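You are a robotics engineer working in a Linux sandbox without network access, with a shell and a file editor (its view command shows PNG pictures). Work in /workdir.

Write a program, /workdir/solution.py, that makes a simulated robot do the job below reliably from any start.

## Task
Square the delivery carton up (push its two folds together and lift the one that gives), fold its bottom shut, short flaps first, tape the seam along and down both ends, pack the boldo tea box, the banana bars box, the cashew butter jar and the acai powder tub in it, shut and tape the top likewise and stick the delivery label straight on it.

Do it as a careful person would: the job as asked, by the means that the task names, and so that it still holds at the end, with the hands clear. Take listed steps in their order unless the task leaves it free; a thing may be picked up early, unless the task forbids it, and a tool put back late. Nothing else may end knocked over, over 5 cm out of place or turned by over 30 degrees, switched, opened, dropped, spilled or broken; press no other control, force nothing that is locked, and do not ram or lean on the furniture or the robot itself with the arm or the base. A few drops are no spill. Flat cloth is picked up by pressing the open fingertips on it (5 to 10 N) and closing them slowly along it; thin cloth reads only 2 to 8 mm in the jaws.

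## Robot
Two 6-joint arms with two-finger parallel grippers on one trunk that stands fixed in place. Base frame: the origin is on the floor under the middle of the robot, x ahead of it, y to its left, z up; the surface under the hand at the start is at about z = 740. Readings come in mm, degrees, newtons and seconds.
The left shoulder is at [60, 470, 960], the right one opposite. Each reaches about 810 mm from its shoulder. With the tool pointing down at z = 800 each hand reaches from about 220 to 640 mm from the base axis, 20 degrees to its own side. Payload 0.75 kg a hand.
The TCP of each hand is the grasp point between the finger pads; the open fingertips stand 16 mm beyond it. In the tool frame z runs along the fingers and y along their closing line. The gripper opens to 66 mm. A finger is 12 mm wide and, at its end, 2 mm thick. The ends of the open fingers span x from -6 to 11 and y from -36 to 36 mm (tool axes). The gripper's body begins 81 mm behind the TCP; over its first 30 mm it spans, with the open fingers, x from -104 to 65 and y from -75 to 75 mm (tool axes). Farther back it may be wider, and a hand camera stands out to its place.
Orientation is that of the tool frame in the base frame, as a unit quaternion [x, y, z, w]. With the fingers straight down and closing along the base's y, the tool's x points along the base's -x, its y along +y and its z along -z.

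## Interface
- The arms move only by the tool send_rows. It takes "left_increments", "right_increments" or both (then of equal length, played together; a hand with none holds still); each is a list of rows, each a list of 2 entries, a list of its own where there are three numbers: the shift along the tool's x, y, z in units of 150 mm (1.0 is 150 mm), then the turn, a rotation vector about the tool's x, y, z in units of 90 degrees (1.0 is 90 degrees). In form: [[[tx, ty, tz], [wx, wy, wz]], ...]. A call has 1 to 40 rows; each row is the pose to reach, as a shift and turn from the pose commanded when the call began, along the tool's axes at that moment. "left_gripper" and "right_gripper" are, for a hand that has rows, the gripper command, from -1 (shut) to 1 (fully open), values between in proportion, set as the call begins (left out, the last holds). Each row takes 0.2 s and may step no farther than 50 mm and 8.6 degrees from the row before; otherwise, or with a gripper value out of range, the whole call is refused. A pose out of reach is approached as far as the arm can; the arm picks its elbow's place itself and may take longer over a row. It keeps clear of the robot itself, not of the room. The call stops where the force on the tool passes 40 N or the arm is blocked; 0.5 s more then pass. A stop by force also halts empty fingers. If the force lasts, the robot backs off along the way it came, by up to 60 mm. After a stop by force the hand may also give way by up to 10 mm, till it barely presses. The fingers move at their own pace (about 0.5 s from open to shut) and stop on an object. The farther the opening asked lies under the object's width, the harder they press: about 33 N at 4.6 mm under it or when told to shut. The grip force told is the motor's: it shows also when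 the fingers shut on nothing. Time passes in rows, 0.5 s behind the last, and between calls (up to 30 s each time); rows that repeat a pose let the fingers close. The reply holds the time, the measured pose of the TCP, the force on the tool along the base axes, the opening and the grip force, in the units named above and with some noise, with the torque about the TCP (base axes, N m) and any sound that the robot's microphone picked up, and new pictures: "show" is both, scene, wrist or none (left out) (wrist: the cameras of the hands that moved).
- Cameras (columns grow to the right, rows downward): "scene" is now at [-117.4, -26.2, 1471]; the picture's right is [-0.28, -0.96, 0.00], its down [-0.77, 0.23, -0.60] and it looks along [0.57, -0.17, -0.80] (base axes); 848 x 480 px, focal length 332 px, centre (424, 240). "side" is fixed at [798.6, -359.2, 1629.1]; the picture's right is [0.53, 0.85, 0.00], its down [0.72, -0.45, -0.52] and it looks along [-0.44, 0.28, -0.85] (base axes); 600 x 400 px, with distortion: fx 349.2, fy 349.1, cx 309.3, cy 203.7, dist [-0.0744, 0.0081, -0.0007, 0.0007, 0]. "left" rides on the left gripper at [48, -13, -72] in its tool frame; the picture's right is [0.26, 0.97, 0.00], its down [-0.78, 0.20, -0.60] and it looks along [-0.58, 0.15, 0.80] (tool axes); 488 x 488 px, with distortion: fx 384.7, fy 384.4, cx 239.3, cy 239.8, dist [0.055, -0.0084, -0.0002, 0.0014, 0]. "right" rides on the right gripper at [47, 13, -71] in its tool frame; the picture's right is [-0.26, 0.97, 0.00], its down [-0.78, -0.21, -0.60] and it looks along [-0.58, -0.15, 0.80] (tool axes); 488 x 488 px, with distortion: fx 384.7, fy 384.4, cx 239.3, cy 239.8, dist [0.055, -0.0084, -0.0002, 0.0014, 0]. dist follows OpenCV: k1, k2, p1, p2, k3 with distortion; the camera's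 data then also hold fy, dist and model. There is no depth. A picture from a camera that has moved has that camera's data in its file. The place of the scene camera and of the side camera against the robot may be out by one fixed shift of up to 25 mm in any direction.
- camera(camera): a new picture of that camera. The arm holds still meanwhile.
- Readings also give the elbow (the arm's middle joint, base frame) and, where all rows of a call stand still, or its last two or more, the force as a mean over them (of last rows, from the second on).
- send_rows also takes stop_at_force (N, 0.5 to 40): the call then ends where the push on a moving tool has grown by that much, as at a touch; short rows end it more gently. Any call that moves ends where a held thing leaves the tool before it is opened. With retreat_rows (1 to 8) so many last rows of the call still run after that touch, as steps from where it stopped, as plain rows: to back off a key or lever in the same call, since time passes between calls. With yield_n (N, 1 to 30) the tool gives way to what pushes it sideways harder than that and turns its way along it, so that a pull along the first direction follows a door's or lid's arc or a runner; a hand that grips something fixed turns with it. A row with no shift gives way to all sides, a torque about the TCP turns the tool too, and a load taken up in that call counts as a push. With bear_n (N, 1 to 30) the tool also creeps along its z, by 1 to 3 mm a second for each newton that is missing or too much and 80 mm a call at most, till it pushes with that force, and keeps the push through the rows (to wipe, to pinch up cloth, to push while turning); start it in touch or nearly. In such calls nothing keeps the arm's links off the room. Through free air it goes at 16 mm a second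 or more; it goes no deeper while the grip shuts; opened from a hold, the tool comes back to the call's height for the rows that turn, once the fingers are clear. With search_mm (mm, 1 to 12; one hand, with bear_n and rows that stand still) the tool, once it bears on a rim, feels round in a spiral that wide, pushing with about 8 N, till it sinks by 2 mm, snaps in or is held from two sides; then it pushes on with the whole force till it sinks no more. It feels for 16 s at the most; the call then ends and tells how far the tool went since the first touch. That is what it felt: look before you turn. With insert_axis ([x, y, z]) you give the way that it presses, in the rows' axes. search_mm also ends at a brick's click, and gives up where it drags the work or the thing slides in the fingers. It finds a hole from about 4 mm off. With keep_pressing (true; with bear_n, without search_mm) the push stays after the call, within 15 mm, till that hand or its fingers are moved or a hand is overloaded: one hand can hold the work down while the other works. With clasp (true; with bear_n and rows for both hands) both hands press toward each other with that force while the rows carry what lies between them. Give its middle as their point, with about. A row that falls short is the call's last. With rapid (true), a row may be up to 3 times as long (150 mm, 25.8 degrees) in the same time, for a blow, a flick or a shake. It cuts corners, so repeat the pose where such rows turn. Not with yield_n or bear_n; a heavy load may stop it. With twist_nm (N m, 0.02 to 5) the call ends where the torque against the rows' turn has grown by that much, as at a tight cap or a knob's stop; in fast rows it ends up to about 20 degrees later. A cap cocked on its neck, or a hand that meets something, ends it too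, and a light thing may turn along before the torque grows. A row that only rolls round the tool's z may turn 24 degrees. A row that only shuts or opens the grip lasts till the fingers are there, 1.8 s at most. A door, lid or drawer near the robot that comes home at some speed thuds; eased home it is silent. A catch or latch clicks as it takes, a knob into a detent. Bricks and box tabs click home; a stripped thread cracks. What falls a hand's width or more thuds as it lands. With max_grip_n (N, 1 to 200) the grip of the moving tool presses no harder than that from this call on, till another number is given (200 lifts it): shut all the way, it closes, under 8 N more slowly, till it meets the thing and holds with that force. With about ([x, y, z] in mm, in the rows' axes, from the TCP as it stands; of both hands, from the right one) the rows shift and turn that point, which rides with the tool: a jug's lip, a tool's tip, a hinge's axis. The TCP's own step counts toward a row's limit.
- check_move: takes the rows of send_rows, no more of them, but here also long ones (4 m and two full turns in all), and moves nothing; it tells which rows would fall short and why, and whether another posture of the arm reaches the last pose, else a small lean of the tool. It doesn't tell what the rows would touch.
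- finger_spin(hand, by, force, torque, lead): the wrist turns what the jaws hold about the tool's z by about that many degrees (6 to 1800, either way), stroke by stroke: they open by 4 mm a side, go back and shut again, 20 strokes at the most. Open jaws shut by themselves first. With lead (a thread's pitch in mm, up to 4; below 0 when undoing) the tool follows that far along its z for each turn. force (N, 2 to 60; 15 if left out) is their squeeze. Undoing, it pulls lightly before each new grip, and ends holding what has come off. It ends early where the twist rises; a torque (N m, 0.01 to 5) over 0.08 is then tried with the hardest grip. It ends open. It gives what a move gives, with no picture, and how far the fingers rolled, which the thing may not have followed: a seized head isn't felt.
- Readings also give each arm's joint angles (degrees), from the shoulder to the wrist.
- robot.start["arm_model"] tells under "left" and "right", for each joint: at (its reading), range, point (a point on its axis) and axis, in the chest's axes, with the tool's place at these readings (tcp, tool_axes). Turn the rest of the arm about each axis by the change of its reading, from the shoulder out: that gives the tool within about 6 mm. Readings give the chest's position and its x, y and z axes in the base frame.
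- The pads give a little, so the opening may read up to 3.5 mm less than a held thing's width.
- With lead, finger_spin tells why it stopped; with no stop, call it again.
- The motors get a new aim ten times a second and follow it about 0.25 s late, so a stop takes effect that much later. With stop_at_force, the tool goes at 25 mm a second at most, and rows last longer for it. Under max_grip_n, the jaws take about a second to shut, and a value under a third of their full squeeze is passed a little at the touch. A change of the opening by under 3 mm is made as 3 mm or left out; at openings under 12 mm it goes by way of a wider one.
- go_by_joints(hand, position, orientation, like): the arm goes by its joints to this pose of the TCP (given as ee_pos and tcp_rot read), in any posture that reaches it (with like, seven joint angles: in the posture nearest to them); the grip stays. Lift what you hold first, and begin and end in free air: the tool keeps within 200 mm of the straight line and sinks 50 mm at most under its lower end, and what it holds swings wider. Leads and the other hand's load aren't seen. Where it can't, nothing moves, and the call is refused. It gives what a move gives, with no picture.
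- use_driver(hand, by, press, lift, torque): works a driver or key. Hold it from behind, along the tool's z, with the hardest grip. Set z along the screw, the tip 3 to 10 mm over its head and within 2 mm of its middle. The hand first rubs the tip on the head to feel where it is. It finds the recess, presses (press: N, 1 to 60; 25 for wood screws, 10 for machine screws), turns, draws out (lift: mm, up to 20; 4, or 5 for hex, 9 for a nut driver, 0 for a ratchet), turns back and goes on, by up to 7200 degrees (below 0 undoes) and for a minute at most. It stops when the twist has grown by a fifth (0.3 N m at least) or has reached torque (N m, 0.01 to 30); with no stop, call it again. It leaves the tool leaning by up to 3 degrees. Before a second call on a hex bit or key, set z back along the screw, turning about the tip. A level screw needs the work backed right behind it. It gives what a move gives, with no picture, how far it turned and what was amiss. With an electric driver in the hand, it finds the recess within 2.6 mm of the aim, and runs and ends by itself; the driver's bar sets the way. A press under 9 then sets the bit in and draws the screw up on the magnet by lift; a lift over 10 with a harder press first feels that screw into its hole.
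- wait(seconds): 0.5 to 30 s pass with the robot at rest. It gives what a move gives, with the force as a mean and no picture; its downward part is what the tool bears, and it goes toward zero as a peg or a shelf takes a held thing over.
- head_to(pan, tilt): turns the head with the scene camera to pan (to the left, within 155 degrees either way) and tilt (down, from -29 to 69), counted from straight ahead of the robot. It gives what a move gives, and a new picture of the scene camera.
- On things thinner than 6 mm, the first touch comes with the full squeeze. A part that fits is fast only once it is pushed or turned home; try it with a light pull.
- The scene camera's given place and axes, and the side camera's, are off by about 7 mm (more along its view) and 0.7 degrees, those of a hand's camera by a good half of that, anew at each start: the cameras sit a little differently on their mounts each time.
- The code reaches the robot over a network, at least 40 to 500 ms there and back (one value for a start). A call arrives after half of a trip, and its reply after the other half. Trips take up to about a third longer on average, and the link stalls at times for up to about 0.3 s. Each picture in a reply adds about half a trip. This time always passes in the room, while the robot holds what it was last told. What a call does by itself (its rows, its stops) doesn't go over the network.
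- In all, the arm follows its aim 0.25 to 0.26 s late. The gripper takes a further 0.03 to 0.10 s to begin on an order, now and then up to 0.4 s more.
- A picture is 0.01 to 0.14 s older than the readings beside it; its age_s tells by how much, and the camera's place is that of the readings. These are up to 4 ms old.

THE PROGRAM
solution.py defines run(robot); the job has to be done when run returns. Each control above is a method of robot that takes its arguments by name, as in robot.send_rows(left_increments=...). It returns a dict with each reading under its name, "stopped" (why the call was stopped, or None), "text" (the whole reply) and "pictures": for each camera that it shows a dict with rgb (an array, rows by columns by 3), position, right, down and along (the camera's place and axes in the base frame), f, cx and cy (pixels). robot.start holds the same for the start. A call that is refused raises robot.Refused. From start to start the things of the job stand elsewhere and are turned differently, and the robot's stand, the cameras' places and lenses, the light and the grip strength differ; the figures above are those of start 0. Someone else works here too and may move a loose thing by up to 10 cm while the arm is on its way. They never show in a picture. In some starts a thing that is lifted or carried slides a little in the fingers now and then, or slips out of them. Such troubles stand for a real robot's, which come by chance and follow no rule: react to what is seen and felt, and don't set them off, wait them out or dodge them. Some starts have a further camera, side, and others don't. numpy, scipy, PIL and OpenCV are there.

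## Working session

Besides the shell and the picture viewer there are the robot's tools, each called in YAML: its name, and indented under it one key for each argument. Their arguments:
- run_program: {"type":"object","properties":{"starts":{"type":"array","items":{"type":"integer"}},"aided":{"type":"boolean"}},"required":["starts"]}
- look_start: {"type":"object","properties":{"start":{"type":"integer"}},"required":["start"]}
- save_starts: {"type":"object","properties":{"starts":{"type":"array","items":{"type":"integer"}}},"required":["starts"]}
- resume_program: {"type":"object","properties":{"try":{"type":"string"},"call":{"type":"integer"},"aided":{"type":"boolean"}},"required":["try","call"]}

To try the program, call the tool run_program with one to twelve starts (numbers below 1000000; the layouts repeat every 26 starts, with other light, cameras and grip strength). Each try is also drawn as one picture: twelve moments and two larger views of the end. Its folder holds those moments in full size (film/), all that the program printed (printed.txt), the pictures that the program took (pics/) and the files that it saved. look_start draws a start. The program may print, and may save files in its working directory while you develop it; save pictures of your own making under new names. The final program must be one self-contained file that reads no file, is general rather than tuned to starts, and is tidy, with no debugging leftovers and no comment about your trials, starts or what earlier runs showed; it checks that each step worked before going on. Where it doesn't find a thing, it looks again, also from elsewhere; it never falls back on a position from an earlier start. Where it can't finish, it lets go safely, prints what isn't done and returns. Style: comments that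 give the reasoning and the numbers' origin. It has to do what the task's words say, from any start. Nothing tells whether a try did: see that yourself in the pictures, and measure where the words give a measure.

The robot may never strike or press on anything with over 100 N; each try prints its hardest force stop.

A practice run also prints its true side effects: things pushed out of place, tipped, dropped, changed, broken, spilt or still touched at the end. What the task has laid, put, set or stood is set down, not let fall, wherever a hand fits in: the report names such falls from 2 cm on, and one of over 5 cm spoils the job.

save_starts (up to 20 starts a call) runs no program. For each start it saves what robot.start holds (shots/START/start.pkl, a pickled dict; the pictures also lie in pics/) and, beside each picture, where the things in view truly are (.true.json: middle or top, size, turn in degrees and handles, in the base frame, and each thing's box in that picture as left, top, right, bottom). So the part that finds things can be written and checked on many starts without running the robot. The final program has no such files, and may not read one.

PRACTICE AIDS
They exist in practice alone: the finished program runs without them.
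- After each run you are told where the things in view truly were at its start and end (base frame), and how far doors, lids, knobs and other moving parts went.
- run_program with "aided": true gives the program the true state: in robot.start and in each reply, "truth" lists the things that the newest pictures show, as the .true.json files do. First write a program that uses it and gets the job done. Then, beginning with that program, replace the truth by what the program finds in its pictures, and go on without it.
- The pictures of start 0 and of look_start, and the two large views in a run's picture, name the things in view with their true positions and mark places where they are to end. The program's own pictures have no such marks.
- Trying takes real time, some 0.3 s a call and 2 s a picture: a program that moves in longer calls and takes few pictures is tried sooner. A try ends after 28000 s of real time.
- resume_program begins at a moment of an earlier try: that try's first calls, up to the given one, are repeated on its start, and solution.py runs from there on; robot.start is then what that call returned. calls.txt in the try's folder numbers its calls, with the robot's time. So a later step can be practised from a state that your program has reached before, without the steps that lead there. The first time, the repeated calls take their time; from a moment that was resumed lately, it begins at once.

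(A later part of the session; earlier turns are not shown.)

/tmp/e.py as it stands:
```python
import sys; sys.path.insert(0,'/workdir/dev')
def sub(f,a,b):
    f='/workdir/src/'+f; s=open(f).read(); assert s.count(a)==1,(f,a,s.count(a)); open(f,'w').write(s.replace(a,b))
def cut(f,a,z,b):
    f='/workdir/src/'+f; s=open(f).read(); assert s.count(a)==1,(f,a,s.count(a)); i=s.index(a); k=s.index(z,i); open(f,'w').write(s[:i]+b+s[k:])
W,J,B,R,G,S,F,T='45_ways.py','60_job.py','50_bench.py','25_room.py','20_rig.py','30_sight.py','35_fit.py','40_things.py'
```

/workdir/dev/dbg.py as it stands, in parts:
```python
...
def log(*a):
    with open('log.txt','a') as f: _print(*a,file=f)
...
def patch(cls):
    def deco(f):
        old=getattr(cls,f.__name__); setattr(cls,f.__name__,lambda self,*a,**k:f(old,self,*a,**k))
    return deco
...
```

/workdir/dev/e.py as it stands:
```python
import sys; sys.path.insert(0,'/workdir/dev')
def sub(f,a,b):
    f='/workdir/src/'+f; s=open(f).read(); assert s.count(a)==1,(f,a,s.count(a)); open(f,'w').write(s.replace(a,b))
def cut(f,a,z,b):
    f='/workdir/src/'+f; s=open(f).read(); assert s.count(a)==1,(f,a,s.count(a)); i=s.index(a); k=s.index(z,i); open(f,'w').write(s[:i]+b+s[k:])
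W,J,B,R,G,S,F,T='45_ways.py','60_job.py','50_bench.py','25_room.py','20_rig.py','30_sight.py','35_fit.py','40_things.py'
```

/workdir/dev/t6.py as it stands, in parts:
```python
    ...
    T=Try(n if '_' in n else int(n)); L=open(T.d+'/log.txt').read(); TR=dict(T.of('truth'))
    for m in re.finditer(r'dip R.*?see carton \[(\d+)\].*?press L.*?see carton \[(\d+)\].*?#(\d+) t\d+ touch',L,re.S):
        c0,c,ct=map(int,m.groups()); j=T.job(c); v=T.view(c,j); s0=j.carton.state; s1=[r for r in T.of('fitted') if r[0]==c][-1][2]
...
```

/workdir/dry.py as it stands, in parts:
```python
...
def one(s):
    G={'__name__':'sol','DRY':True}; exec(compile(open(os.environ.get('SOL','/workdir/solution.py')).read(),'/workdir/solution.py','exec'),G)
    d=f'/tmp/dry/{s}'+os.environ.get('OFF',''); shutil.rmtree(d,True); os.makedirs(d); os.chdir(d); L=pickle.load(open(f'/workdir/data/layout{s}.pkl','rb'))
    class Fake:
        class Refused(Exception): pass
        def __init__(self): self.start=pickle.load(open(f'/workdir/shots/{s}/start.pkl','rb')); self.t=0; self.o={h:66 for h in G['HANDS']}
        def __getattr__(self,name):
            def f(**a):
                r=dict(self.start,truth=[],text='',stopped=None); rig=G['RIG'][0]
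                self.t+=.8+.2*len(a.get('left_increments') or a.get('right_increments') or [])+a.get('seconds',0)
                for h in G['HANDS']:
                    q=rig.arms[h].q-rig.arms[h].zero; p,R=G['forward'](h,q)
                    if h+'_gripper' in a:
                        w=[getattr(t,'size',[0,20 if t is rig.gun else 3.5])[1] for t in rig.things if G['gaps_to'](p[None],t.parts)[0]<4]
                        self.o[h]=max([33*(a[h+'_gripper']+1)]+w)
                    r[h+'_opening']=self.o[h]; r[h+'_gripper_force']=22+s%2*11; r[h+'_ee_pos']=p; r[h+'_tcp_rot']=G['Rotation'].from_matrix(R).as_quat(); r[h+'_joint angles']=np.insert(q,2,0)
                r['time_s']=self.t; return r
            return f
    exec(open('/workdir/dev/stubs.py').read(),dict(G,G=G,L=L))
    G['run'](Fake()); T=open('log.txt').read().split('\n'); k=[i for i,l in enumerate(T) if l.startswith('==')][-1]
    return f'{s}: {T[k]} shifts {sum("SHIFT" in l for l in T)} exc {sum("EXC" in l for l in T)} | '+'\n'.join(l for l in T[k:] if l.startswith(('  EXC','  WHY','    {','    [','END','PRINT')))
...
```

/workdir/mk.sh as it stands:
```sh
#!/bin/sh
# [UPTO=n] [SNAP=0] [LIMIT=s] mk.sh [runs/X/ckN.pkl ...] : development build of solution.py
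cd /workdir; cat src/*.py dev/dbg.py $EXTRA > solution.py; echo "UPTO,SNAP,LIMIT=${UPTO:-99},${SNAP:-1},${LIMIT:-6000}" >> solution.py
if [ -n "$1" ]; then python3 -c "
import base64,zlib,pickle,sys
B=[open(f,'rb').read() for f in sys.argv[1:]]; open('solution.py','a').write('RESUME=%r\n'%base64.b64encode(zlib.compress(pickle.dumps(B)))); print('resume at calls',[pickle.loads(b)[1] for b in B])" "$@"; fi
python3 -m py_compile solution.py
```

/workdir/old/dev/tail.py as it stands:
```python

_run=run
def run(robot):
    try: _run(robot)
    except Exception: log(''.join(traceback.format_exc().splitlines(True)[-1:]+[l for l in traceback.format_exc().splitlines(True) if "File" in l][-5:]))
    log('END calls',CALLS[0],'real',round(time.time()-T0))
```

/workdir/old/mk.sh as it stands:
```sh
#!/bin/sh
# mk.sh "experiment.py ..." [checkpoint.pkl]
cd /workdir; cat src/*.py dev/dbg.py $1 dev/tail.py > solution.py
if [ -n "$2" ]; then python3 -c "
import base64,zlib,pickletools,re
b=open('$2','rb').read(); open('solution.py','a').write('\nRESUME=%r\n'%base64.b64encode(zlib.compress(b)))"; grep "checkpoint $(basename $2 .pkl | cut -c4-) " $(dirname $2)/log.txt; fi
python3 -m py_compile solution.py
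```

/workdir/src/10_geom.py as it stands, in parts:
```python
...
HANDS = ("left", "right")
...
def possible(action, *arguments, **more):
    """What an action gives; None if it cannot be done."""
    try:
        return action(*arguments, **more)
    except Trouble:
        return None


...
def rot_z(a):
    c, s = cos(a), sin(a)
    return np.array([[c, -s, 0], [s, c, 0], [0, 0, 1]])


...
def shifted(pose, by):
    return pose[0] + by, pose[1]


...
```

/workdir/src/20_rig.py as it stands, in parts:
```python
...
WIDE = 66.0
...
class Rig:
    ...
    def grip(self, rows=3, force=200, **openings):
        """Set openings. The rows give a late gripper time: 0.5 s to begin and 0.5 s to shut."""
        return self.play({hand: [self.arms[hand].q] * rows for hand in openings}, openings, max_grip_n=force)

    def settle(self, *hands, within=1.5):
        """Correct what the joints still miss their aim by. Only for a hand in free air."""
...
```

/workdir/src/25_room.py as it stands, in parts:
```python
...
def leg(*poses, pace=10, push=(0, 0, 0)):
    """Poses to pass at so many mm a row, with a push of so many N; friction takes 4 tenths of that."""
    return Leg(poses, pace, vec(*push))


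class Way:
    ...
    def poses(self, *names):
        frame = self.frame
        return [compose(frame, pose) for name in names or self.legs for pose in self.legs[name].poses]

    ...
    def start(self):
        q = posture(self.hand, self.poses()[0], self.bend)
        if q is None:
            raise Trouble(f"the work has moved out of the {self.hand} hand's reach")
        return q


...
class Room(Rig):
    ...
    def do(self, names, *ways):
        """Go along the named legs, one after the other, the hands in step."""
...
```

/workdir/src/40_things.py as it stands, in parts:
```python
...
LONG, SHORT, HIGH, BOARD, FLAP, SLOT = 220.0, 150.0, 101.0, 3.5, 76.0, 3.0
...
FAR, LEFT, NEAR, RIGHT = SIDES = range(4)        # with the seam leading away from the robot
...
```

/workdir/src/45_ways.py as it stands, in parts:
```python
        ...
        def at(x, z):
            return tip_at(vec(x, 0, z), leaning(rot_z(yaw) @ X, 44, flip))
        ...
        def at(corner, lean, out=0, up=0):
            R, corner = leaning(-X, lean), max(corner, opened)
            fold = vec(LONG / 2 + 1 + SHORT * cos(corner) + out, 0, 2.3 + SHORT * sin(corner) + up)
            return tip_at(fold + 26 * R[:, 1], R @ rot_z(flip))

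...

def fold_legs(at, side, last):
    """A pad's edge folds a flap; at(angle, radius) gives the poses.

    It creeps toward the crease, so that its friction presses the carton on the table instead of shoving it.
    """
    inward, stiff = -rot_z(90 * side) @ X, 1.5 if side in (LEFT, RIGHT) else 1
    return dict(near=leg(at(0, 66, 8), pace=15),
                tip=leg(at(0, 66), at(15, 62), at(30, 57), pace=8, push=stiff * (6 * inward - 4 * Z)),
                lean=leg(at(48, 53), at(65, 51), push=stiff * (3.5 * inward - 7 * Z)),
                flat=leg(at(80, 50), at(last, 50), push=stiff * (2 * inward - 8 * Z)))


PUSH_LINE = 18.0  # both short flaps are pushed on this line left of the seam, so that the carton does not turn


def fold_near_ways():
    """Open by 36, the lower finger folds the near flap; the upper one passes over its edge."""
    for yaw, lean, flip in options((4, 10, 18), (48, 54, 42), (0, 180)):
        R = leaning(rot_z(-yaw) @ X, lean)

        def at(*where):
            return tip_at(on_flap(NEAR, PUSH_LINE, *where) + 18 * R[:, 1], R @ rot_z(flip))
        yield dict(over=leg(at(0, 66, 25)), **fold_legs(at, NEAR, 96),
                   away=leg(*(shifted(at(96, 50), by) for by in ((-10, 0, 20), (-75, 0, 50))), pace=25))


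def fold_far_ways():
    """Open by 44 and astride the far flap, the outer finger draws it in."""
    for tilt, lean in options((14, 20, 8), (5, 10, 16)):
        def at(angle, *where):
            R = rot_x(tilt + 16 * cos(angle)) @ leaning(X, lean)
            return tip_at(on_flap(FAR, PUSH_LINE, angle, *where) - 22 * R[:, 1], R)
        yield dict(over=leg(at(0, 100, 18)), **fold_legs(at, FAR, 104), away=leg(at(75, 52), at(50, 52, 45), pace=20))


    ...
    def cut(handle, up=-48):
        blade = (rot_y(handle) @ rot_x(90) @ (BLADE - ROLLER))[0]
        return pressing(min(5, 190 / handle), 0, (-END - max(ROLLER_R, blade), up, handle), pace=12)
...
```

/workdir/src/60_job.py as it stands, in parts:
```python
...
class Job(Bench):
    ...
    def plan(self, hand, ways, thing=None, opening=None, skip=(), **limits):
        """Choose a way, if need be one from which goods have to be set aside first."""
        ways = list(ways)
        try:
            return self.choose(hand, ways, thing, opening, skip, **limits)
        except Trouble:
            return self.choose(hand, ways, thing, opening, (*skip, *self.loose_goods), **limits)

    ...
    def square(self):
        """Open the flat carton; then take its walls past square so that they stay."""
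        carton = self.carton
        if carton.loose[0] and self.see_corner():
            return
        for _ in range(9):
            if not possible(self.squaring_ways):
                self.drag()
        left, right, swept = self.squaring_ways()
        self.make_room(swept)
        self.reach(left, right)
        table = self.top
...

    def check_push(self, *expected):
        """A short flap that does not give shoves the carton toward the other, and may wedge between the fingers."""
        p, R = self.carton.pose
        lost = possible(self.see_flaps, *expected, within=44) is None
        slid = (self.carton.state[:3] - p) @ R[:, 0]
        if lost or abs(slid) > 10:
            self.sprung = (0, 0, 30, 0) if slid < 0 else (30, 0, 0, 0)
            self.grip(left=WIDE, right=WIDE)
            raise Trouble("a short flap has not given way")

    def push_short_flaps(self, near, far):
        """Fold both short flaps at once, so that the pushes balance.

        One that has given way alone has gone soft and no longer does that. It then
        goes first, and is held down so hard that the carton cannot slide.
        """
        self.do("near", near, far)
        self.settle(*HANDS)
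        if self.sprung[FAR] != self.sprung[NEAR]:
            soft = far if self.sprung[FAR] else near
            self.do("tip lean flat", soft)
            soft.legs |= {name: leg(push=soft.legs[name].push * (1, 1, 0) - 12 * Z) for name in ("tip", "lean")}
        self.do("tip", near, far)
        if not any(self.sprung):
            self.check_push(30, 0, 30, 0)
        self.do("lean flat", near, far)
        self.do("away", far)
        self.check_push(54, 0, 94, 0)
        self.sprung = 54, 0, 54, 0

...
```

run_program:
  starts: [97,106,94,96,115,98]
  aided: true

```text
start 97: the program ran to its end; ended at 426 s after 224 calls; force stops 0; side effects: none; picture: runs/096_start97/film.png
truly, at the start (base frame, mm): delivery carton middle [390.0, -133.0, 742.0], turned -74.0 degrees; boldo tea box middle [394.0, 66.0, 770.0], turned -109.0 degrees; delivery carton inside top [347.0, -145.0, 818.0], turned -74.0 degrees; banana bars box middle [529.0, 83.0, 761.0], turned 62.0 degrees; cashew butter jar middle [401.0, 183.0, 773.0], turned -109.0 degrees; acai powder tub middle [446.0, 281.0, 777.0], turned 71.0 degrees; delivery label middle [657.0, 156.0, 815.0], turned -83.0 degrees; delivery carton left wall middle [380.0, -99.0, 748.0], turned to 2.0 degrees (shut 90.0, open 0.0); delivery carton front bottom flap middle [304.0, -157.0, 742.0], turned to 0.0 degrees (shut 90.0, open 0.0); delivery carton left bottom flap middle [298.0, -123.0, 748.0], turned to 0.0 degrees (shut 90.0, open 0.0); delivery carton back wall middle [431.0, -277.0, 751.0], turned to 178.0 degrees (shut 90.0, open 0.0); delivery carton back bottom flap middle [345.0, -302.0, 751.0], turned to 0.0 degrees (shut 90.0, open 0.0); delivery carton left top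 flap middle [462.0, -76.0, 748.0], turned to 0.0 degrees (shut 90.0, open 0.0); delivery carton front top flap middle [475.0, -109.0, 742.0], turned to 0.0 degrees (shut 90.0, open 0.0); delivery carton back top flap middle [516.0, -253.0, 751.0], turned to 0.0 degrees (shut 90.0, open 0.0)
truly, at the end (base frame, mm): delivery carton middle [469.0, -79.0, 866.0], turned 150.0 degrees; boldo tea box middle [414.0, 427.0, 770.0], turned 18.0 degrees; delivery carton inside top [430.0, -145.0, 911.0], turned 150.0 degrees; banana bars box middle [529.0, 83.0, 761.0], turned 62.0 degrees; cashew butter jar middle [401.0, 183.0, 773.0], turned -109.0 degrees; acai powder tub middle [446.0, 281.0, 777.0], turned 71.0 degrees; delivery label middle [657.0, 156.0, 815.0], turned -83.0 degrees
truly, parts that move: delivery carton left wall turns from 90 (shut) to 0 (open) degrees: 2 at the start, 2 to 135 on the way, 87.5 at the end; delivery carton front bottom flap turns from 90 (shut) to 0 (open) degrees: 0 at the start, 0 to 90.4 on the way, 52.7 at the end; delivery carton left bottom flap turns from 90 (shut) to 0 (open) degrees: 0 at the start, 0 to 107.6 on the way, 88.7 at the end; delivery carton back wall turns from 90 (shut) to 0 (open) degrees: 178 at the start, 45 to 178 on the way, 92.5 at the end; delivery carton back bottom flap turns from 90 (shut) to 0 (open) degrees: 0 at the start, -2.2 to 90.3 on the way, 50.9 at the end; delivery carton left top flap turns from 90 (shut) to 0 (open) degrees: 0 at the start, 0 to 0 on the way, 0 at the end; delivery carton front top flap turns from 90 (shut) to 0 (open) degrees: 0 at the start, -1 to 2.8 on the way, -0 at the end; delivery carton back top flap turns from 90 (shut) to 0 (open) degrees: 0 at the start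, -0.3 to 1.8 on the way, 1.8 at the end

start 106: the program ran to its end; ended at 554 s after 257 calls; force stops 0; side effects: none; picture: runs/096_start106/film.png
truly, at the start (base frame, mm): delivery carton middle [515.0, -51.0, 742.0], turned -74.0 degrees; boldo tea box middle [318.0, 165.0, 770.0], turned -28.0 degrees; delivery carton inside top [473.0, -63.0, 818.0], turned -74.0 degrees; banana bars box middle [440.0, 120.0, 761.0], turned 83.0 degrees; cashew butter jar middle [306.0, 310.0, 773.0], turned 152.0 degrees; acai powder tub middle [414.0, 368.0, 777.0], turned 67.0 degrees; delivery label middle [561.0, 186.0, 815.0], turned -52.0 degrees; delivery carton left bottom flap middle [424.0, -41.0, 748.0], turned to 0.0 degrees (shut 90.0, open 0.0); delivery carton front bottom flap middle [430.0, -76.0, 742.0], turned to 0.0 degrees (shut 90.0, open 0.0); delivery carton left wall middle [506.0, -17.0, 748.0], turned to 2.0 degrees (shut 90.0, open 0.0); delivery carton back bottom flap middle [472.0, -220.0, 751.0], turned to 0.0 degrees (shut 90.0, open 0.0); label feeder middle [582.0, 203.0, 777.0], turned -52.0 degrees; delivery carton right bottom flap middle [485.0, -252.0, 744.0], turned to -0.0 degrees (shut 90.0, open 0.0); delivery carton back wall middle [557.0, -195.0, 751.0], turned to 178.0 degrees (shut 90.0, open 0.0); delivery carton left top flap middle [587.0, 6.0, 748.0], turned to 0.0 degrees (shut 90.0, open 0.0); delivery carton front top flap middle [601.0, -26.0, 742.0], turned to 0.0 degrees (shut 90.0, open 0.0)
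truly, at the end (base frame, mm): boldo tea box middle [318.0, 165.0, 770.0], turned -28.0 degrees; delivery carton inside top [441.0, -151.0, 911.0], turned 153.0 degrees; banana bars box middle [419.0, 471.0, 761.0], turned 156.0 degrees; cashew butter jar middle [306.0, 310.0, 773.0], turned 152.0 degrees; delivery label middle [561.0, 186.0, 815.0], turned -52.0 degrees; delivery carton back bottom flap middle [414.0, -190.0, 941.0], turned to 51.2 degrees (shut 90.0, open 0.0)
truly, parts that move: delivery carton left bottom flap turns from 90 (shut) to 0 (open) degrees: 0 at the start, 0 to 110.4 on the way, 88.7 at the end; delivery carton front bottom flap turns from 90 (shut) to 0 (open) degrees: 0 at the start, -4.2 to 90.4 on the way, 52.9 at the end; delivery carton left wall turns from 90 (shut) to 0 (open) degrees: 2 at the start, 2 to 135 on the way, 87.5 at the end; delivery carton back bottom flap turns from 90 (shut) to 0 (open) degrees: 0 at the start, -2.2 to 90.3 on the way, 51.2 at the end; delivery carton right bottom flap turns from 90 (shut) to 0 (open) degrees: -0 at the start, -0 to 98.9 on the way, 88.7 at the end; delivery carton back wall turns from 90 (shut) to 0 (open) degrees: 178 at the start, 45 to 178 on the way, 92.5 at the end; delivery carton left top flap turns from 90 (shut) to 0 (open) degrees: 0 at the start, 0 to 0 on the way, -0 at the end; delivery carton front top flap turns from 90 (shut) to 0 (open) degrees: 0 at the start, -2.1 to 3.1 on the way, -0.9 at the end

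start 94: the program ran to its end; ended at 518 s after 246 calls; force stops 0; side effects: none; picture: runs/096_start94/film.png
truly, at the start (base frame, mm): delivery carton middle [346.0, -88.0, 742.0], turned -84.0 degrees; boldo tea box middle [285.0, 174.0, 770.0], turned -11.0 degrees; delivery carton inside top [301.0, -93.0, 818.0], turned -84.0 degrees; banana bars box middle [430.0, 108.0, 761.0], turned -7.0 degrees; cashew butter jar middle [329.0, 310.0, 773.0], turned 128.0 degrees; acai powder tub middle [506.0, 275.0, 777.0], turned 122.0 degrees; delivery label middle [587.0, 128.0, 815.0], turned -74.0 degrees; delivery carton left wall middle [342.0, -53.0, 748.0], turned to 2.0 degrees (shut 90.0, open 0.0); delivery carton left top flap middle [426.0, -44.0, 748.0], turned to 0.0 degrees (shut 90.0, open 0.0); delivery carton left bottom flap middle [257.0, -63.0, 748.0], turned to 0.0 degrees (shut 90.0, open 0.0); delivery carton front top flap middle [434.0, -78.0, 742.0], turned to 0.0 degrees (shut 90.0, open 0.0); delivery carton front bottom flap middle [257.0, -98.0, 742.0], turned to 0.0 degrees (shut 90.0, open 0.0); delivery carton back wall middle [362.0, -237.0, 751.0], turned to 178.0 degrees (shut 90.0, open 0.0); delivery carton back top flap middle [450.0, -227.0, 751.0], turned to 0.0 degrees (shut 90.0, open 0.0); delivery carton back bottom flap middle [274.0, -247.0, 751.0], turned to 0.0 degrees (shut 90.0, open 0.0); label feeder middle [612.0, 136.0, 777.0], turned -74.0 degrees
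truly, at the end (base frame, mm): delivery carton middle [465.0, -66.0, 866.0], turned 154.0 degrees; boldo tea box middle [411.0, 431.0, 770.0], turned -161.0 degrees; banana bars box middle [572.0, 410.0, 761.0], turned 19.0 degrees; cashew butter jar middle [329.0, 310.0, 773.0], turned 128.0 degrees; acai powder tub middle [506.0, 275.0, 777.0], turned 122.0 degrees; delivery label middle [587.0, 128.0, 815.0], turned -74.0 degrees; delivery carton back bottom flap middle [407.0, -176.0, 941.0], turned to 50.5 degrees (shut 90.0, open 0.0)
truly, parts that move: delivery carton left wall turns from 90 (shut) to 0 (open) degrees: 2 at the start, 2 to 135 on the way, 88.5 at the end; delivery carton left top flap turns from 90 (shut) to 0 (open) degrees: 0 at the start, 0 to 0 on the way, 0 at the end; delivery carton left bottom flap turns from 90 (shut) to 0 (open) degrees: 0 at the start, 0 to 102.5 on the way, 88.2 at the end; delivery carton front top flap turns from 90 (shut) to 0 (open) degrees: 0 at the start, -2.6 to 3.1 on the way, 1 at the end; delivery carton front bottom flap turns from 90 (shut) to 0 (open) degrees: 0 at the start, 0 to 90.3 on the way, 52.3 at the end; delivery carton back wall turns from 90 (shut) to 0 (open) degrees: 178 at the start, 45 to 178 on the way, 91.5 at the end; delivery carton back top flap turns from 90 (shut) to 0 (open) degrees: 0 at the start, -0.5 to 4 on the way, 4 at the end; delivery carton back bottom flap turns from 90 (shut) to 0 (open) degrees: 0 at the start, -2.8 to 90.3 on the way, 50.5 at the end

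start 96: the program ran to its end; ended at 634 s after 301 calls; force stops 0; side effects: none; picture: runs/096_start96/film.png
truly, at the start (base frame, mm): delivery carton middle [434.0, -187.0, 742.0], turned -78.0 degrees; boldo tea box middle [309.0, 8.0, 770.0], turned 107.0 degrees; delivery carton inside top [391.0, -196.0, 818.0], turned -78.0 degrees; banana bars box middle [493.0, -25.0, 761.0], turned 170.0 degrees; cashew butter jar middle [333.0, 112.0, 773.0], turned -97.0 degrees; acai powder tub middle [461.0, 181.0, 777.0], turned 134.0 degrees; delivery label middle [565.0, 89.0, 815.0], turned -101.0 degrees; delivery carton front bottom flap middle [347.0, -205.0, 742.0], turned to 0.0 degrees (shut 90.0, open 0.0); delivery carton left bottom flap middle [344.0, -169.0, 748.0], turned to 0.0 degrees (shut 90.0, open 0.0); delivery carton back bottom flap middle [378.0, -351.0, 751.0], turned to 0.0 degrees (shut 90.0, open 0.0); delivery carton left wall middle [427.0, -152.0, 748.0], turned to 2.0 degrees (shut 90.0, open 0.0); delivery carton back wall middle [465.0, -333.0, 751.0], turned to 178.0 degrees (shut 90.0, open 0.0); delivery carton left top flap middle [510.0, -135.0, 748.0], turned to 0.0 degrees (shut 90.0, open 0.0); delivery carton front top flap middle [521.0, -168.0, 742.0], turned to 0.0 degrees (shut 90.0, open 0.0); delivery carton back top flap middle [552.0, -315.0, 751.0], turned to 0.0 degrees (shut 90.0, open 0.0); green tape gun middle [372.0, -591.0, 769.0], turned 2.0 degrees
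truly, at the end (base frame, mm): delivery carton middle [460.0, -68.0, 866.0], turned 154.0 degrees; boldo tea box middle [402.0, 352.0, 770.0], turned -174.0 degrees; delivery carton inside top [426.0, -137.0, 911.0], turned 154.0 degrees; banana bars box middle [344.0, 270.0, 761.0], turned 171.0 degrees; cashew butter jar middle [333.0, 112.0, 773.0], turned -97.0 degrees; acai powder tub middle [461.0, 181.0, 777.0], turned 134.0 degrees; delivery label middle [565.0, 89.0, 815.0], turned -101.0 degrees; delivery carton right bottom flap middle [325.0, -87.0, 951.0], turned to 6.5 degrees (shut 90.0, open 0.0); delivery carton left bottom flap middle [494.0, -168.0, 933.0], turned to 59.1 degrees (shut 90.0, open 0.0); delivery carton right wall middle [321.0, -85.0, 866.0], turned to 86.3 degrees (shut 90.0, open 0.0); delivery carton front bottom flap middle [460.0, -68.0, 955.0], turned to -1.4 degrees (shut 90.0, open 0.0); delivery carton left wall middle [522.0, -185.0, 866.0], turned to 86.3 degrees (shut 90.0, open 0.0); delivery carton back bottom flap middle [383.0, -202.0, 955.0], turned to -1.2 degrees (shut 90.0, open 0.0); delivery carton back wall middle [383.0, -202.0, 866.0], turned to 93.7 degrees (shut 90.0, open 0.0); delivery carton right top flap middle [322.0, -85.0, 782.0], turned to -0.0 degrees (shut 90.0, open 0.0); delivery carton left top flap middle [522.0, -185.0, 782.0], turned to 0.0 degrees (shut 90.0, open 0.0)
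truly, parts that move: delivery carton front bottom flap turns from 90 (shut) to 0 (open) degrees: 0 at the start, -4.6 to 0.1 on the way, -1.4 at the end; delivery carton left bottom flap turns from 90 (shut) to 0 (open) degrees: 0 at the start, 0 to 104.2 on the way, 59.1 at the end; delivery carton back bottom flap turns from 90 (shut) to 0 (open) degrees: 0 at the start, -3.4 to 0.4 on the way, -1.2 at the end; delivery carton left wall turns from 90 (shut) to 0 (open) degrees: 2 at the start, 2 to 135 on the way, 86.3 at the end; delivery carton back wall turns from 90 (shut) to 0 (open) degrees: 178 at the start, 45 to 178 on the way, 93.7 at the end; delivery carton left top flap turns from 90 (shut) to 0 (open) degrees: 0 at the start, 0 to 0 on the way, 0 at the end; delivery carton front top flap turns from 90 (shut) to 0 (open) degrees: 0 at the start, -4 to 1.4 on the way, 0.3 at the end; delivery carton back top flap turns from 90 (shut) to 0 (open) degrees: 0 at the start, -0.6 to 4.7 on the way, 0.5 at the end

start 115: the program ran to its end; ended at 468 s after 234 calls; force stops 0; side effects: none; picture: runs/096_start115/film.png
truly, at the start (base frame, mm): delivery carton middle [496.0, -88.0, 742.0], turned -84.0 degrees; boldo tea box middle [343.0, 76.0, 770.0], turned -102.0 degrees; delivery carton inside top [451.0, -92.0, 818.0], turned -84.0 degrees; banana bars box middle [532.0, 126.0, 761.0], turned 76.0 degrees; cashew butter jar middle [335.0, 319.0, 773.0], turned 2.0 degrees; acai powder tub middle [355.0, 201.0, 777.0], turned -172.0 degrees; delivery label middle [619.0, 234.0, 815.0], turned -79.0 degrees; delivery carton left bottom flap middle [408.0, -61.0, 748.0], turned to 0.0 degrees (shut 90.0, open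 0.0); delivery carton front bottom flap middle [407.0, -96.0, 742.0], turned to 0.0 degrees (shut 90.0, open 0.0); delivery carton back bottom flap middle [422.0, -246.0, 751.0], turned to 0.0 degrees (shut 90.0, open 0.0); delivery carton left wall middle [492.0, -53.0, 748.0], turned to 2.0 degrees (shut 90.0, open 0.0); delivery carton back wall middle [511.0, -237.0, 751.0], turned to 178.0 degrees (shut 90.0, open 0.0)
truly, at the end (base frame, mm): delivery carton middle [473.0, -70.0, 866.0], turned 153.0 degrees; boldo tea box middle [410.0, 472.0, 770.0], turned -155.0 degrees; delivery carton inside top [438.0, -139.0, 911.0], turned 153.0 degrees; banana bars box middle [531.0, 126.0, 761.0], turned 76.0 degrees; acai powder tub middle [355.0, 201.0, 777.0], turned -172.0 degrees; delivery label middle [619.0, 234.0, 815.0], turned -79.0 degrees; delivery carton right bottom flap middle [331.0, -83.0, 951.0], turned to -3.9 degrees (shut 90.0, open 0.0); delivery carton left bottom flap middle [510.0, -173.0, 941.0], turned to 43.7 degrees (shut 90.0, open 0.0); delivery carton right wall middle [333.0, -85.0, 866.0], turned to 85.2 degrees (shut 90.0, open 0.0); delivery carton front bottom flap middle [474.0, -69.0, 955.0], turned to -1.3 degrees (shut 90.0, open 0.0); delivery carton left wall middle [532.0, -187.0, 866.0], turned to 85.2 degrees (shut 90.0, open 0.0); delivery carton back bottom flap middle [392.0, -202.0, 955.0], turned to -1.0 degrees (shut 90.0, open 0.0); delivery carton back wall middle [392.0, -201.0, 866.0], turned to 94.8 degrees (shut 90.0, open 0.0); delivery carton right top flap middle [333.0, -84.0, 782.0], turned to -0.0 degrees (shut 90.0, open 0.0); delivery carton left top flap middle [532.0, -187.0, 782.0], turned to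 0.3 degrees (shut 90.0, open 0.0); delivery carton front top flap middle [473.0, -70.0, 778.0], turned to 0.3 degrees (shut 90.0, open 0.0)
truly, parts that move: delivery carton left bottom flap turns from 90 (shut) to 0 (open) degrees: 0 at the start, 0 to 107.1 on the way, 43.7 at the end; delivery carton front bottom flap turns from 90 (shut) to 0 (open) degrees: 0 at the start, -1.8 to 0 on the way, -1.3 at the end; delivery carton back bottom flap turns from 90 (shut) to 0 (open) degrees: 0 at the start, -2.6 to 1.2 on the way, -1 at the end; delivery carton left wall turns from 90 (shut) to 0 (open) degrees: 2 at the start, 2 to 135 on the way, 85.2 at the end; delivery carton back wall turns from 90 (shut) to 0 (open) degrees: 178 at the start, 45 to 178 on the way, 94.8 at the end; delivery carton left top flap turns from 90 (shut) to 0 (open) degrees: 0 at the start, 0 to 0.3 on the way, 0.3 at the end; delivery carton front top flap turns from 90 (shut) to 0 (open) degrees: 0 at the start, 0 to 1.6 on the way, 0.3 at the end; delivery carton back top flap turns from 90 (shut) to 0 (open) degrees: 0 at the start, 0 to 0.9 on the way, 0.6 at the end

start 98: the program ran to its end; ended at 472 s after 227 calls; force stops 0; side effects: none; picture: runs/096_start98/film.png
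truly, at the start (base frame, mm): delivery carton middle [437.0, -76.0, 742.0], turned -76.0 degrees; boldo tea box middle [369.0, 186.0, 770.0], turned 95.0 degrees; delivery carton inside top [393.0, -87.0, 818.0], turned -76.0 degrees; banana bars box middle [485.0, 143.0, 761.0], turned -133.0 degrees; cashew butter jar middle [440.0, 245.0, 773.0], turned 102.0 degrees; acai powder tub middle [467.0, 339.0, 777.0], turned 178.0 degrees; delivery label middle [637.0, 264.0, 815.0], turned -98.0 degrees; delivery carton left bottom flap middle [346.0, -62.0, 748.0], turned to 0.0 degrees (shut 90.0, open 0.0); delivery carton front bottom flap middle [350.0, -97.0, 742.0], turned to 0.0 degrees (shut 90.0, open 0.0); delivery carton back bottom flap middle [385.0, -243.0, 751.0], turned to 0.0 degrees (shut 90.0, open 0.0); delivery carton left wall middle [428.0, -42.0, 748.0], turned to 2.0 degrees (shut 90.0, open 0.0); delivery carton back wall middle [472.0, -222.0, 751.0], turned to 178.0 degrees (shut 90.0, open 0.0); delivery carton left top flap middle [511.0, -22.0, 748.0], turned to 0.0 degrees (shut 90.0, open 0.0); delivery carton front top flap middle [523.0, -56.0, 742.0], turned to 0.0 degrees (shut 90.0, open 0.0); delivery carton back top flap middle [558.0, -201.0, 751.0], turned to 0.0 degrees (shut 90.0, open 0.0); label feeder middle [663.0, 260.0, 777.0], turned -98.0 degrees
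truly, at the end (base frame, mm): delivery carton middle [520.0, -73.0, 866.0], turned 150.0 degrees; boldo tea box middle [410.0, 472.0, 770.0], turned -25.0 degrees; delivery carton inside top [481.0, -140.0, 911.0], turned 150.0 degrees; banana bars box middle [485.0, 143.0, 761.0], turned -133.0 degrees; cashew butter jar middle [440.0, 245.0, 773.0], turned 102.0 degrees; acai powder tub middle [467.0, 339.0, 777.0], turned 178.0 degrees; delivery label middle [637.0, 264.0, 815.0], turned -98.0 degrees; delivery carton right bottom flap middle [377.0, -78.0, 951.0], turned to -4.4 degrees (shut 90.0, open 0.0); delivery carton left bottom flap middle [550.0, -178.0, 941.0], turned to 44.0 degrees (shut 90.0, open 0.0); delivery carton right wall middle [379.0, -80.0, 866.0], turned to 85.0 degrees (shut 90.0, open 0.0); delivery carton front bottom flap middle [520.0, -73.0, 955.0], turned to -1.4 degrees (shut 90.0, open 0.0); delivery carton left wall middle [572.0, -193.0, 866.0], turned to 85.0 degrees (shut 90.0, open 0.0); delivery carton back bottom flap middle [431.0, -199.0, 955.0], turned to -0.4 degrees (shut 90.0, open 0.0); delivery carton back wall middle [431.0, -199.0, 866.0], turned to 95.0 degrees (shut 90.0, open 0.0); delivery carton right top flap middle [379.0, -80.0, 782.0], turned to -0.0 degrees (shut 90.0, open 0.0); delivery carton left top flap middle [572.0, -193.0, 782.0], turned to 0.0 degrees (shut 90.0, open 0.0)
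truly, parts that move: delivery carton left bottom flap turns from 90 (shut) to 0 (open) degrees: 0 at the start, 0 to 109.1 on the way, 44 at the end; delivery carton front bottom flap turns from 90 (shut) to 0 (open) degrees: 0 at the start, -2.1 to 0 on the way, -1.4 at the end; delivery carton back bottom flap turns from 90 (shut) to 0 (open) degrees: 0 at the start, -2.5 to 0.4 on the way, -0.4 at the end; delivery carton left wall turns from 90 (shut) to 0 (open) degrees: 2 at the start, 2 to 135 on the way, 85 at the end; delivery carton back wall turns from 90 (shut) to 0 (open) degrees: 178 at the start, 45 to 178 on the way, 95 at the end; delivery carton left top flap turns from 90 (shut) to 0 (open) degrees: 0 at the start, 0 to 0 on the way, 0 at the end; delivery carton front top flap turns from 90 (shut) to 0 (open) degrees: 0 at the start, 0 to 1.5 on the way, 1 at the end; delivery carton back top flap turns from 90 (shut) to 0 (open) degrees: 0 at the start, 0 to 1.2 on the way, 0.6 at the end
```

```bash
cd /workdir; for s in 97 106 94 96 115 98; do echo "--- $s"; sed -n '/== 3/,$p' runs/096_start$s/log.txt | grep -A1 "EXC\|RECOVER\| tip \| away R.*o4[345]" | grep -v "^--\|chose\|near L\|RECOVER" | sed 's/<run_path>.Trouble//; s/see carton//; s/ o[0-9]* / /g' | cut -c1-92 | head -$([ $s = 96 -o $s = 115 ] && echo 28 || echo 13); done
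```

```text
--- 97
  EXC SABOTAGE right
  #184 t363 tip L m[-2,-2,-1] F[-14,9,2] R m[3,-3,6] F[11,10,6] 
     [185] 0.50 [430,-139,917,-27,29,1,29,-2,0] d[-3,0,0,0,-1,1,-1,-2,0]
  #188 t368 away R m[0,-2,-1] F[0,2,-5] 
     [189] 0.48 [428,-139,917,-29,53,1,95,-2,0] d[-3,0,0,-2,-1,1,1,-2,0]
  #213 t410 tip L m[-4,2,-7] F[-2,5,17] R m[0,-1,0] F[-3,-13,2] 
  #214 t411 lean L m[-4,1,-6] F[4,-1,17] R m[0,1,3] F[-2,-6,7] 
--- 106
  EXC SABOTAGE left
  #183 t413 tip L m[-3,-4,-1] F[-15,10,2] R m[2,-4,2] F[12,11,2] 
     [184] 0.46 [436,-140,913,-22,31,-2,30,-2,0] d[2,-7,0,3,1,-2,0,-2,0]
  #187 t419 away R m[-1,-2,3] F[3,5,-2] 
     [188] 0.55 [457,-167,913,-22,52,-1,94,0,0] d[21,-27,0,0,-2,-1,0,0,0]
  EXC : a short flap has not given way < check_push:2241 < push_short_flaps:2260 < push_shor
    see leaflet [193] 0.53 [727,-70,734,5] d[-1,1,0,0]
  #215 t474 tip R m[-11,5,-4] F[7,11,-1] 
  #216 t476 lean R m[-5,1,-3] F[-2,-10,2] 
  #218 t480 tip L m[1,3,1] F[-14,9,2] R m[-9,1,-6] F[2,2,7] 
  #219 t482 lean L m[-1,-1,5] F[-4,0,8] R m[-2,-2,-9] F[2,-3,1] 
  #221 t486 away R m[0,2,0] F[0,2,-4] 
     [222] 0.53 [432,-145,913,-27,58,-1,97,0,0] d[1,-1,0,0,4,-1,3,0,0]
--- 94
  EXC SABOTAGE right
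  #207 t454 tip L m[-4,-4,-1] F[-15,10,1] R m[2,-2,7] F[10,9,5] 
     [208] 0.57 [426,-131,917,-23,32,1,30,-1,0] d[-2,0,0,0,2,1,0,-1,0]
  #211 t459 away R m[-1,0,1] F[1,2,-5] 
     [212] 0.51 [424,-131,917,-25,52,0,93,-1,0] d[-2,0,0,-2,-2,0,-1,-1,0]
  #235 t501 tip L m[-3,0,-4] F[-2,4,19] R m[3,-2,-4] F[-3,-13,2] 
  #236 t502 lean L m[-3,0,-4] F[-2,2,18] R m[2,0,0] F[0,-6,8] 
--- 96
  EXC SABOTAGE left
  #193 t422 tip L m[-6,-6,-1] F[-15,9,3] R m[6,-3,-1] F[13,13,3] 
     [194] 0.46 [432,-135,917,-27,33,0,30,-1,0] d[2,-8,0,-2,3,0,0,-1,0]
  #197 t428 away R m[-2,0,4] F[0,1,-5] 
     [198] 0.48 [455,-165,917,-28,51,-2,93,-1,0] d[23,-30,0,-2,-3,-2,-1,-1,0]
  EXC : a short flap has not given way < check_push:2241 < push_short_flaps:2260 < push_shor
    see leaflet [203] 0.58 [668,-261,740,-11] d[-3,-1,0,1]
  #224 t480 tip R m[-11,2,-3] F[7,12,0] 
  #225 t482 lean R m[-5,-1,-3] F[-4,-10,0] 
  #227 t486 tip L m[3,3,-3] F[-11,9,-1] R m[-10,1,-7] F[-2,-4,1] 
  #228 t487 lean L m[0,-1,6] F[-17,10,9] R m[1,-4,-8] F[2,-1,4] 
  #230 t491 away R m[0,0,1] F[2,4,-4] 
     [231] 0.49 [469,-168,917,-27,56,0,91,-1,0] d[39,-29,0,0,2,0,-3,-1,0]
  EXC : a short flap has not given way < check_push:2241 < push_short_flaps:2260 < push_shor
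    see leaflet [236] 0.56 [668,-261,740,-10] d[0,0,0,0]
  #257 t544 tip R m[-12,4,-2] F[7,12,1] 
  #258 t546 lean R m[-5,0,-4] F[-4,-11,-1] 
  #260 t550 tip L m[4,8,-4] F[-12,9,-1] R m[-10,2,-7] F[1,-1,2] 
  #261 t551 lean L m[0,1,6] F[-15,11,9] R m[1,-3,-7] F[5,1,4] 
  #263 t555 away R m[-1,-1,0] F[1,1,-6] 
     [264] 0.49 [463,-170,917,-27,57,-1,91,-2,0] d[35,-28,0,0,3,-1,-3,-2,0]
  EXC : a short flap has not given way < check_push:2241 < push_short_flaps:2260 < push_shor
    see leaflet [269] 0.57 [668,-260,740,-11] d[0,1,0,0]
  EXC : the carton does not show < confirm:1775 < reach:1815 < fold_short_flaps:2269 < shut:
    see leaflet [288] 0.61 [668,-261,740,-11] d[0,0,0,0]
--- 115
  EXC SABOTAGE left
  #170 t348 tip L m[-5,-6,-4] F[-14,9,2] R m[6,-5,1] F[10,8,1] 
     [171] 0.47 [440,-140,914,-25,30,0,31,-1,0] d[7,-12,0,0,0,0,1,-1,0]
  EXC : a short flap has not given way < check_push:2241 < push_short_flaps:2257 < push_shor
    see leaflet [177] 0.55 [680,-129,735,-1] d[-1,1,0,0]
  #190 t383 tip R m[-7,1,-1] F[9,12,2] 
  #191 t384 lean R m[-1,-2,0] F[-3,-9,4] 
  #193 t388 tip L m[7,12,-5] F[-10,10,1] R m[-12,0,-13] F[-3,-8,-1] 
  #194 t390 lean L m[5,9,0] F[-11,11,3] R m[1,-7,-13] F[0,-10,-3] 
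  #196 t394 away R m[-4,-1,0] F[0,1,-6] 
     [197] 0.38 [472,-153,914,-25,53,-3,95,3,0] d[42,-18,0,0,-1,-3,1,3,0]
  EXC : a short flap has not given way < check_push:2241 < push_short_flaps:2260 < push_shor
    see leaflet [202] 0.55 [678,-129,735,-2] d[-2,1,0,0]
  EXC : the carton does not show < confirm:1775 < reach:1815 < fold_short_flaps:2269 < shut:
    see leaflet [221] 0.58 [679,-129,735,-2] d[1,0,0,0]
--- 98
  EXC SABOTAGE left
  #163 t352 tip L m[-6,-6,-6] F[-17,7,2] R m[9,-5,0] F[13,13,2] 
     [164] 0.40 [483,-144,917,-27,31,0,30,-2,0] d[3,-16,0,3,1,0,0,-2,0]
  EXC : a short flap has not given way < check_push:2241 < push_short_flaps:2257 < push_shor
    see leaflet [170] 0.50 [759,-64,741,14] d[-2,1,0,0]
  #183 t387 tip R m[-5,2,1] F[11,12,3] 
  #184 t388 lean R m[4,-2,4] F[-3,-8,6] 
  #186 t392 tip L m[4,8,-4] F[-13,9,-1] R m[-11,1,-10] F[-1,-3,2] 
  #187 t393 lean L m[-1,0,-1] F[-13,8,5] R m[-1,-4,-13] F[4,3,2] 
  #189 t398 away R m[-4,1,4] F[-2,-2,1] 
     [190] 0.19 [478,-141,917,-25,54,0,94,0,0] NO
  EXC : a short flap has not given way < check_push:2241 < push_short_flaps:2260 < push_shor
    see leaflet [196] 0.47 [758,-64,741,14] d[-1,0,0,0]
```

```bash
cd /workdir && grep -n -A7 "^def on_flap" src/45_ways.py; grep -n "fold_legs" src/*.py; python3 - <<'E'
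import sys; sys.path.insert(0,'/workdir/dev')
from e import *
cut(W,"def fold_legs(","PUSH_LINE =",'''def fold_legs(at, side, last, soft=False):
    """A pad's edge folds a flap; at(angle, radius, out) gives the poses.

    It creeps toward the crease, so that its friction presses the carton on the table instead of shoving it.
    Where the flap is soft already and the opposite one is not, the pad braces the wall until that one has given way.
    """
    inward, stiff = -rot_z(90 * side) @ X, 1.5 if side in (LEFT, RIGHT) else 1
    r = 60 if side == FAR else 66  # with these levers both short flaps give way together
    near, tip, lean = [at(0, r, 8)], [at(0, r), at(15, r - 4), at(30, r - 9)], [at(48, 53), at(65, 51)]
    flat = [at(80, 50), at(last, 50)]
    if soft:
        near, flat = [at(90, -12, 45), at(90, -12, -15)], [at(90, -12, 40), at(54, 50, 6), *flat]
        tip = lean = [at(90, -BOARD, -15)]
    return dict(near=leg(*near, pace=15), tip=leg(*tip, pace=8, push=stiff * (6 * inward - 4 * Z)),
                lean=leg(*lean, push=stiff * (3.5 * inward - 7 * Z)), flat=leg(*flat, push=stiff * (2 * inward - 8 * Z)))


''')
sub(W,"def fold_near_ways():","def fold_near_ways(soft):")
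sub(W,"fold_legs(at, NEAR, 96)","fold_legs(at, NEAR, 96, soft)")
sub(W,"def fold_far_ways():","def fold_far_ways(soft):")
sub(W,"**fold_legs(at, FAR, 104), away=leg(","**fold_legs(at, FAR, 104, soft),\n                   away=leg(")
cut(J,"    def push_short_flaps(","        self.do(\"tip\", near, far)",'''    def push_short_flaps(self, near, far):
        """Fold both short flaps at once, so that the pushes balance."""
        self.do("near", near, far)
        self.settle(*HANDS)
''')
sub(J,'''        carton = self.carton
        near = self.plan("left", fold_near_ways(), ''','''        carton, ahead = self.carton, self.sprung[FAR] - self.sprung[NEAR]
        near = self.plan("left", fold_near_ways(ahead < 0), ''')
sub(J,"fold_far_ways()","fold_far_ways(ahead > 0)")
cut(J,"    def check_push(","            self.grip(left=WIDE, right=WIDE)",'''    def check_push(self, far, near):
        """A short flap that does not give shoves the carton toward the other, and may wedge between the fingers."""
        p, R = self.carton.pose
        lost = possible(self.see_flaps, far, 0, near, 0, within=44) is None
        slid = (self.carton.state[:3] - p) @ R[:, 0]
        if lost or abs(slid) > 10:
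            self.sprung = (0, 0, far, 0) if slid < 0 else (far, 0, 0, 0)
''')
sub(J,"self.check_push(30, 0, 30, 0)","self.check_push(30, 30)")
sub(J,"self.check_push(54, 0, 94, 0)","self.check_push(54, 94)")
E
awk 'length>120' src/*.py
cat > /tmp/soft.py <<'E'
class Dev5:
  @patch(Job)
  def shut(old,job):
    job.sprung=(54,0,0,0) if job.loose_goods else (0,0,54,0); job.carton.state[4:8]=job.sprung; old(job)
E
EXTRA=/tmp/soft.py UPTO=11 ./mk.sh && REC=1 timeout 350 ./dry.py 5 12 18 20 2>&1 | tail -8; for n in 5 12 18 20; do grep "chose.*near', 'tip" /tmp/dry/$n/log.txt | awk '{printf "%s%s g%s ",$2,$5,$7}'; echo; done
```

```text
96:def on_flap(side, place, angle, radius, off=0):
97-    """A point on a flap's outer face, or so far off it; place: where along its crease."""
98-    out = rot_z(90 * side) @ X
99-    crease = out * SHORT / 2 + place * X if side in (LEFT, RIGHT) else out * LONG / 2 + place * Y - BOARD * Z
100-    return crease + radius * (Z * cos(angle) - out * sin(angle)) + (BOARD + off) * (out * cos(angle) + Z * sin(angle))
101-
102-
103-def steer_ways(path, side, angle, depth):
src/45_ways.py:115:def fold_legs(at, side, last):
src/45_ways.py:137:        yield dict(over=leg(at(0, 66, 25)), **fold_legs(at, NEAR, 96),
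src/45_ways.py:147:        yield dict(over=leg(at(0, 100, 18)), **fold_legs(at, FAR, 104), away=leg(at(75, 52), at(50, 52, 45), pace=20))
src/45_ways.py:196:        yield dict(over=leg(at(0, 66, 28)), **fold_legs(at, RIGHT, 90),
                lean=leg(*lean, push=stiff * (3.5 * inward - 7 * Z)), flat=leg(*flat, push=stiff * (2 * inward - 8 * Z)))
  WHY left ['over', 'near', 'tip', 'lean', 'flat', 'away'] 24 reachable of 18 [0. 0. 0. 1. 1. 1.]
    [ over[57] near[48,9] tip[1] lean[1] flat[43,36,21,8] away[25,52]
    {'carton': -9}
PRINT Gave up, as the left hand has no room or reach for its next move. Not done: shut the top; tape the top; stick the label on.
END #323 t736 real 30
12: == 10 shut the top #311 t716 real 35 shifts 6 exc 7 (same) 21 < fold_short_flaps:2264 < shut:2289 < shut:2767 < go:2748
18: == 10 shut the top #304 t700 real 28 shifts 6 exc 7 (same) 21 < fold_short_flaps:2264 < shut:2289 < shut:2767 < go:2748
20: == 10 shut the top #298 t687 real 32 shifts 6 exc 7 (same) 21 < fold_short_flaps:2264 < shut:2289 < shut:2767 < go:2748
L[1] g13 R[2] g-1 R[0] g26 
L[1] g13 R[2] g-1 R[0] g26 
L[1] g13 R[2] g-1 R[0] g26 
L[1] g13 R[2] g-1 R[0] g26 
```

```bash
cd /workdir && python3 - <<'E'
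import sys; sys.path.insert(0,'/workdir/dev')
from e import *
sub(W,"tip = lean = [at(90, -BOARD, -15)]","tip = lean = [at(90, -7, -15)]")
sub(W,"""7 * Z)), flat=leg(*flat""","""7 * Z)),
                flat=leg(*flat""")
E
EXTRA=/tmp/soft.py UPTO=11 ./mk.sh && REC=1 timeout 350 ./dry.py 5 20 2>&1 | tail -4; for n in 5 20; do grep "chose.*near', 'tip" /tmp/dry/$n/log.txt | awk '{printf "%s%s g%s ",$2,$5,$7}'; echo; done
cat > dev/sab.py <<'E'
# practice: on the first go one hand pushes too near the crease
class Dev4:
  @patch(Job)
  def push_short_flaps(old,job,near,far):
    if len(job.troubles)>3: raise Done
    k=int(abs(job.robot.start['left_ee_pos'][0]*10))%3
    if not job.troubles and job.loose_goods and k:
        w=near if k==1 else far; log('  EXC SABOTAGE',w.hand); t=w.legs['tip']
        w.legs['tip']=leg(*[shifted(p,-21*Z) for p in t.poses],pace=t.pace,push=t.push); w.legs['near']=leg(shifted(w.legs['near'].poses[0],-21*Z))
    old(job,near,far)
E
SNAP=0 LIMIT=4500 EXTRA=dev/sab.py ./mk.sh
cat sm; cat lg
```

```text
5: == 10 shut the top #274 t633 real 24 shifts 6 exc 0 | END #313 t727 real 26
20: == 10 shut the top #257 t601 real 26 shifts 6 exc 0 | END #297 t700 real 28
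L[1] g13 R[2] g2 R[0] g26 L[1] g4 R[2] g2 R[5] g24 
L[1] g13 R[2] g2 R[0] g26 L[9] g4 R[2] g2 R[0] g26 
#!/bin/sh
# sm RUN : stage / trouble summary of each start of a run
for d in /workdir/runs/$1_*; do echo "--- $(basename $d): $(grep '^==' $d/log.txt | awk '{printf "%s ", $2}') $(grep '^END' $d/log.txt)"
awk '/^==/{s=$2} /^  #/{c=$1} /EXC|PRINT|WATCHDOG/{print s, c, $0}' $d/log.txt | sed "s/<run_path>.//; s/ < go:.*//; s/EXC Trouble: //; s/:[0-9]* </ </g" | cut -c1-${W:-190} | head -${N:-4}; done
#!/bin/sh
# lg start from-pattern [lines] : part of the newest try's log at that start
d=$(ls -d /workdir/runs/*_start$1 | tail -1); echo "--- $d"
sed -n "/$2/,\$p" $d/log.txt | sed "s/, 'stops so far[^']*'//" | grep -v '^    chose\|\[.stops so far' | sed "s/; the commanded pose is now the measured one//; s/'\] stopped.*//; s/<run_path>.//; s/ (the readings are from after the stop)//" | cut -c1-${W:-170} | head -${3:-30}
```

```bash
cd /workdir && SNAP=0 LIMIT=5400 EXTRA=dev/sab.py ./mk.sh
```

```text
(no output)
```

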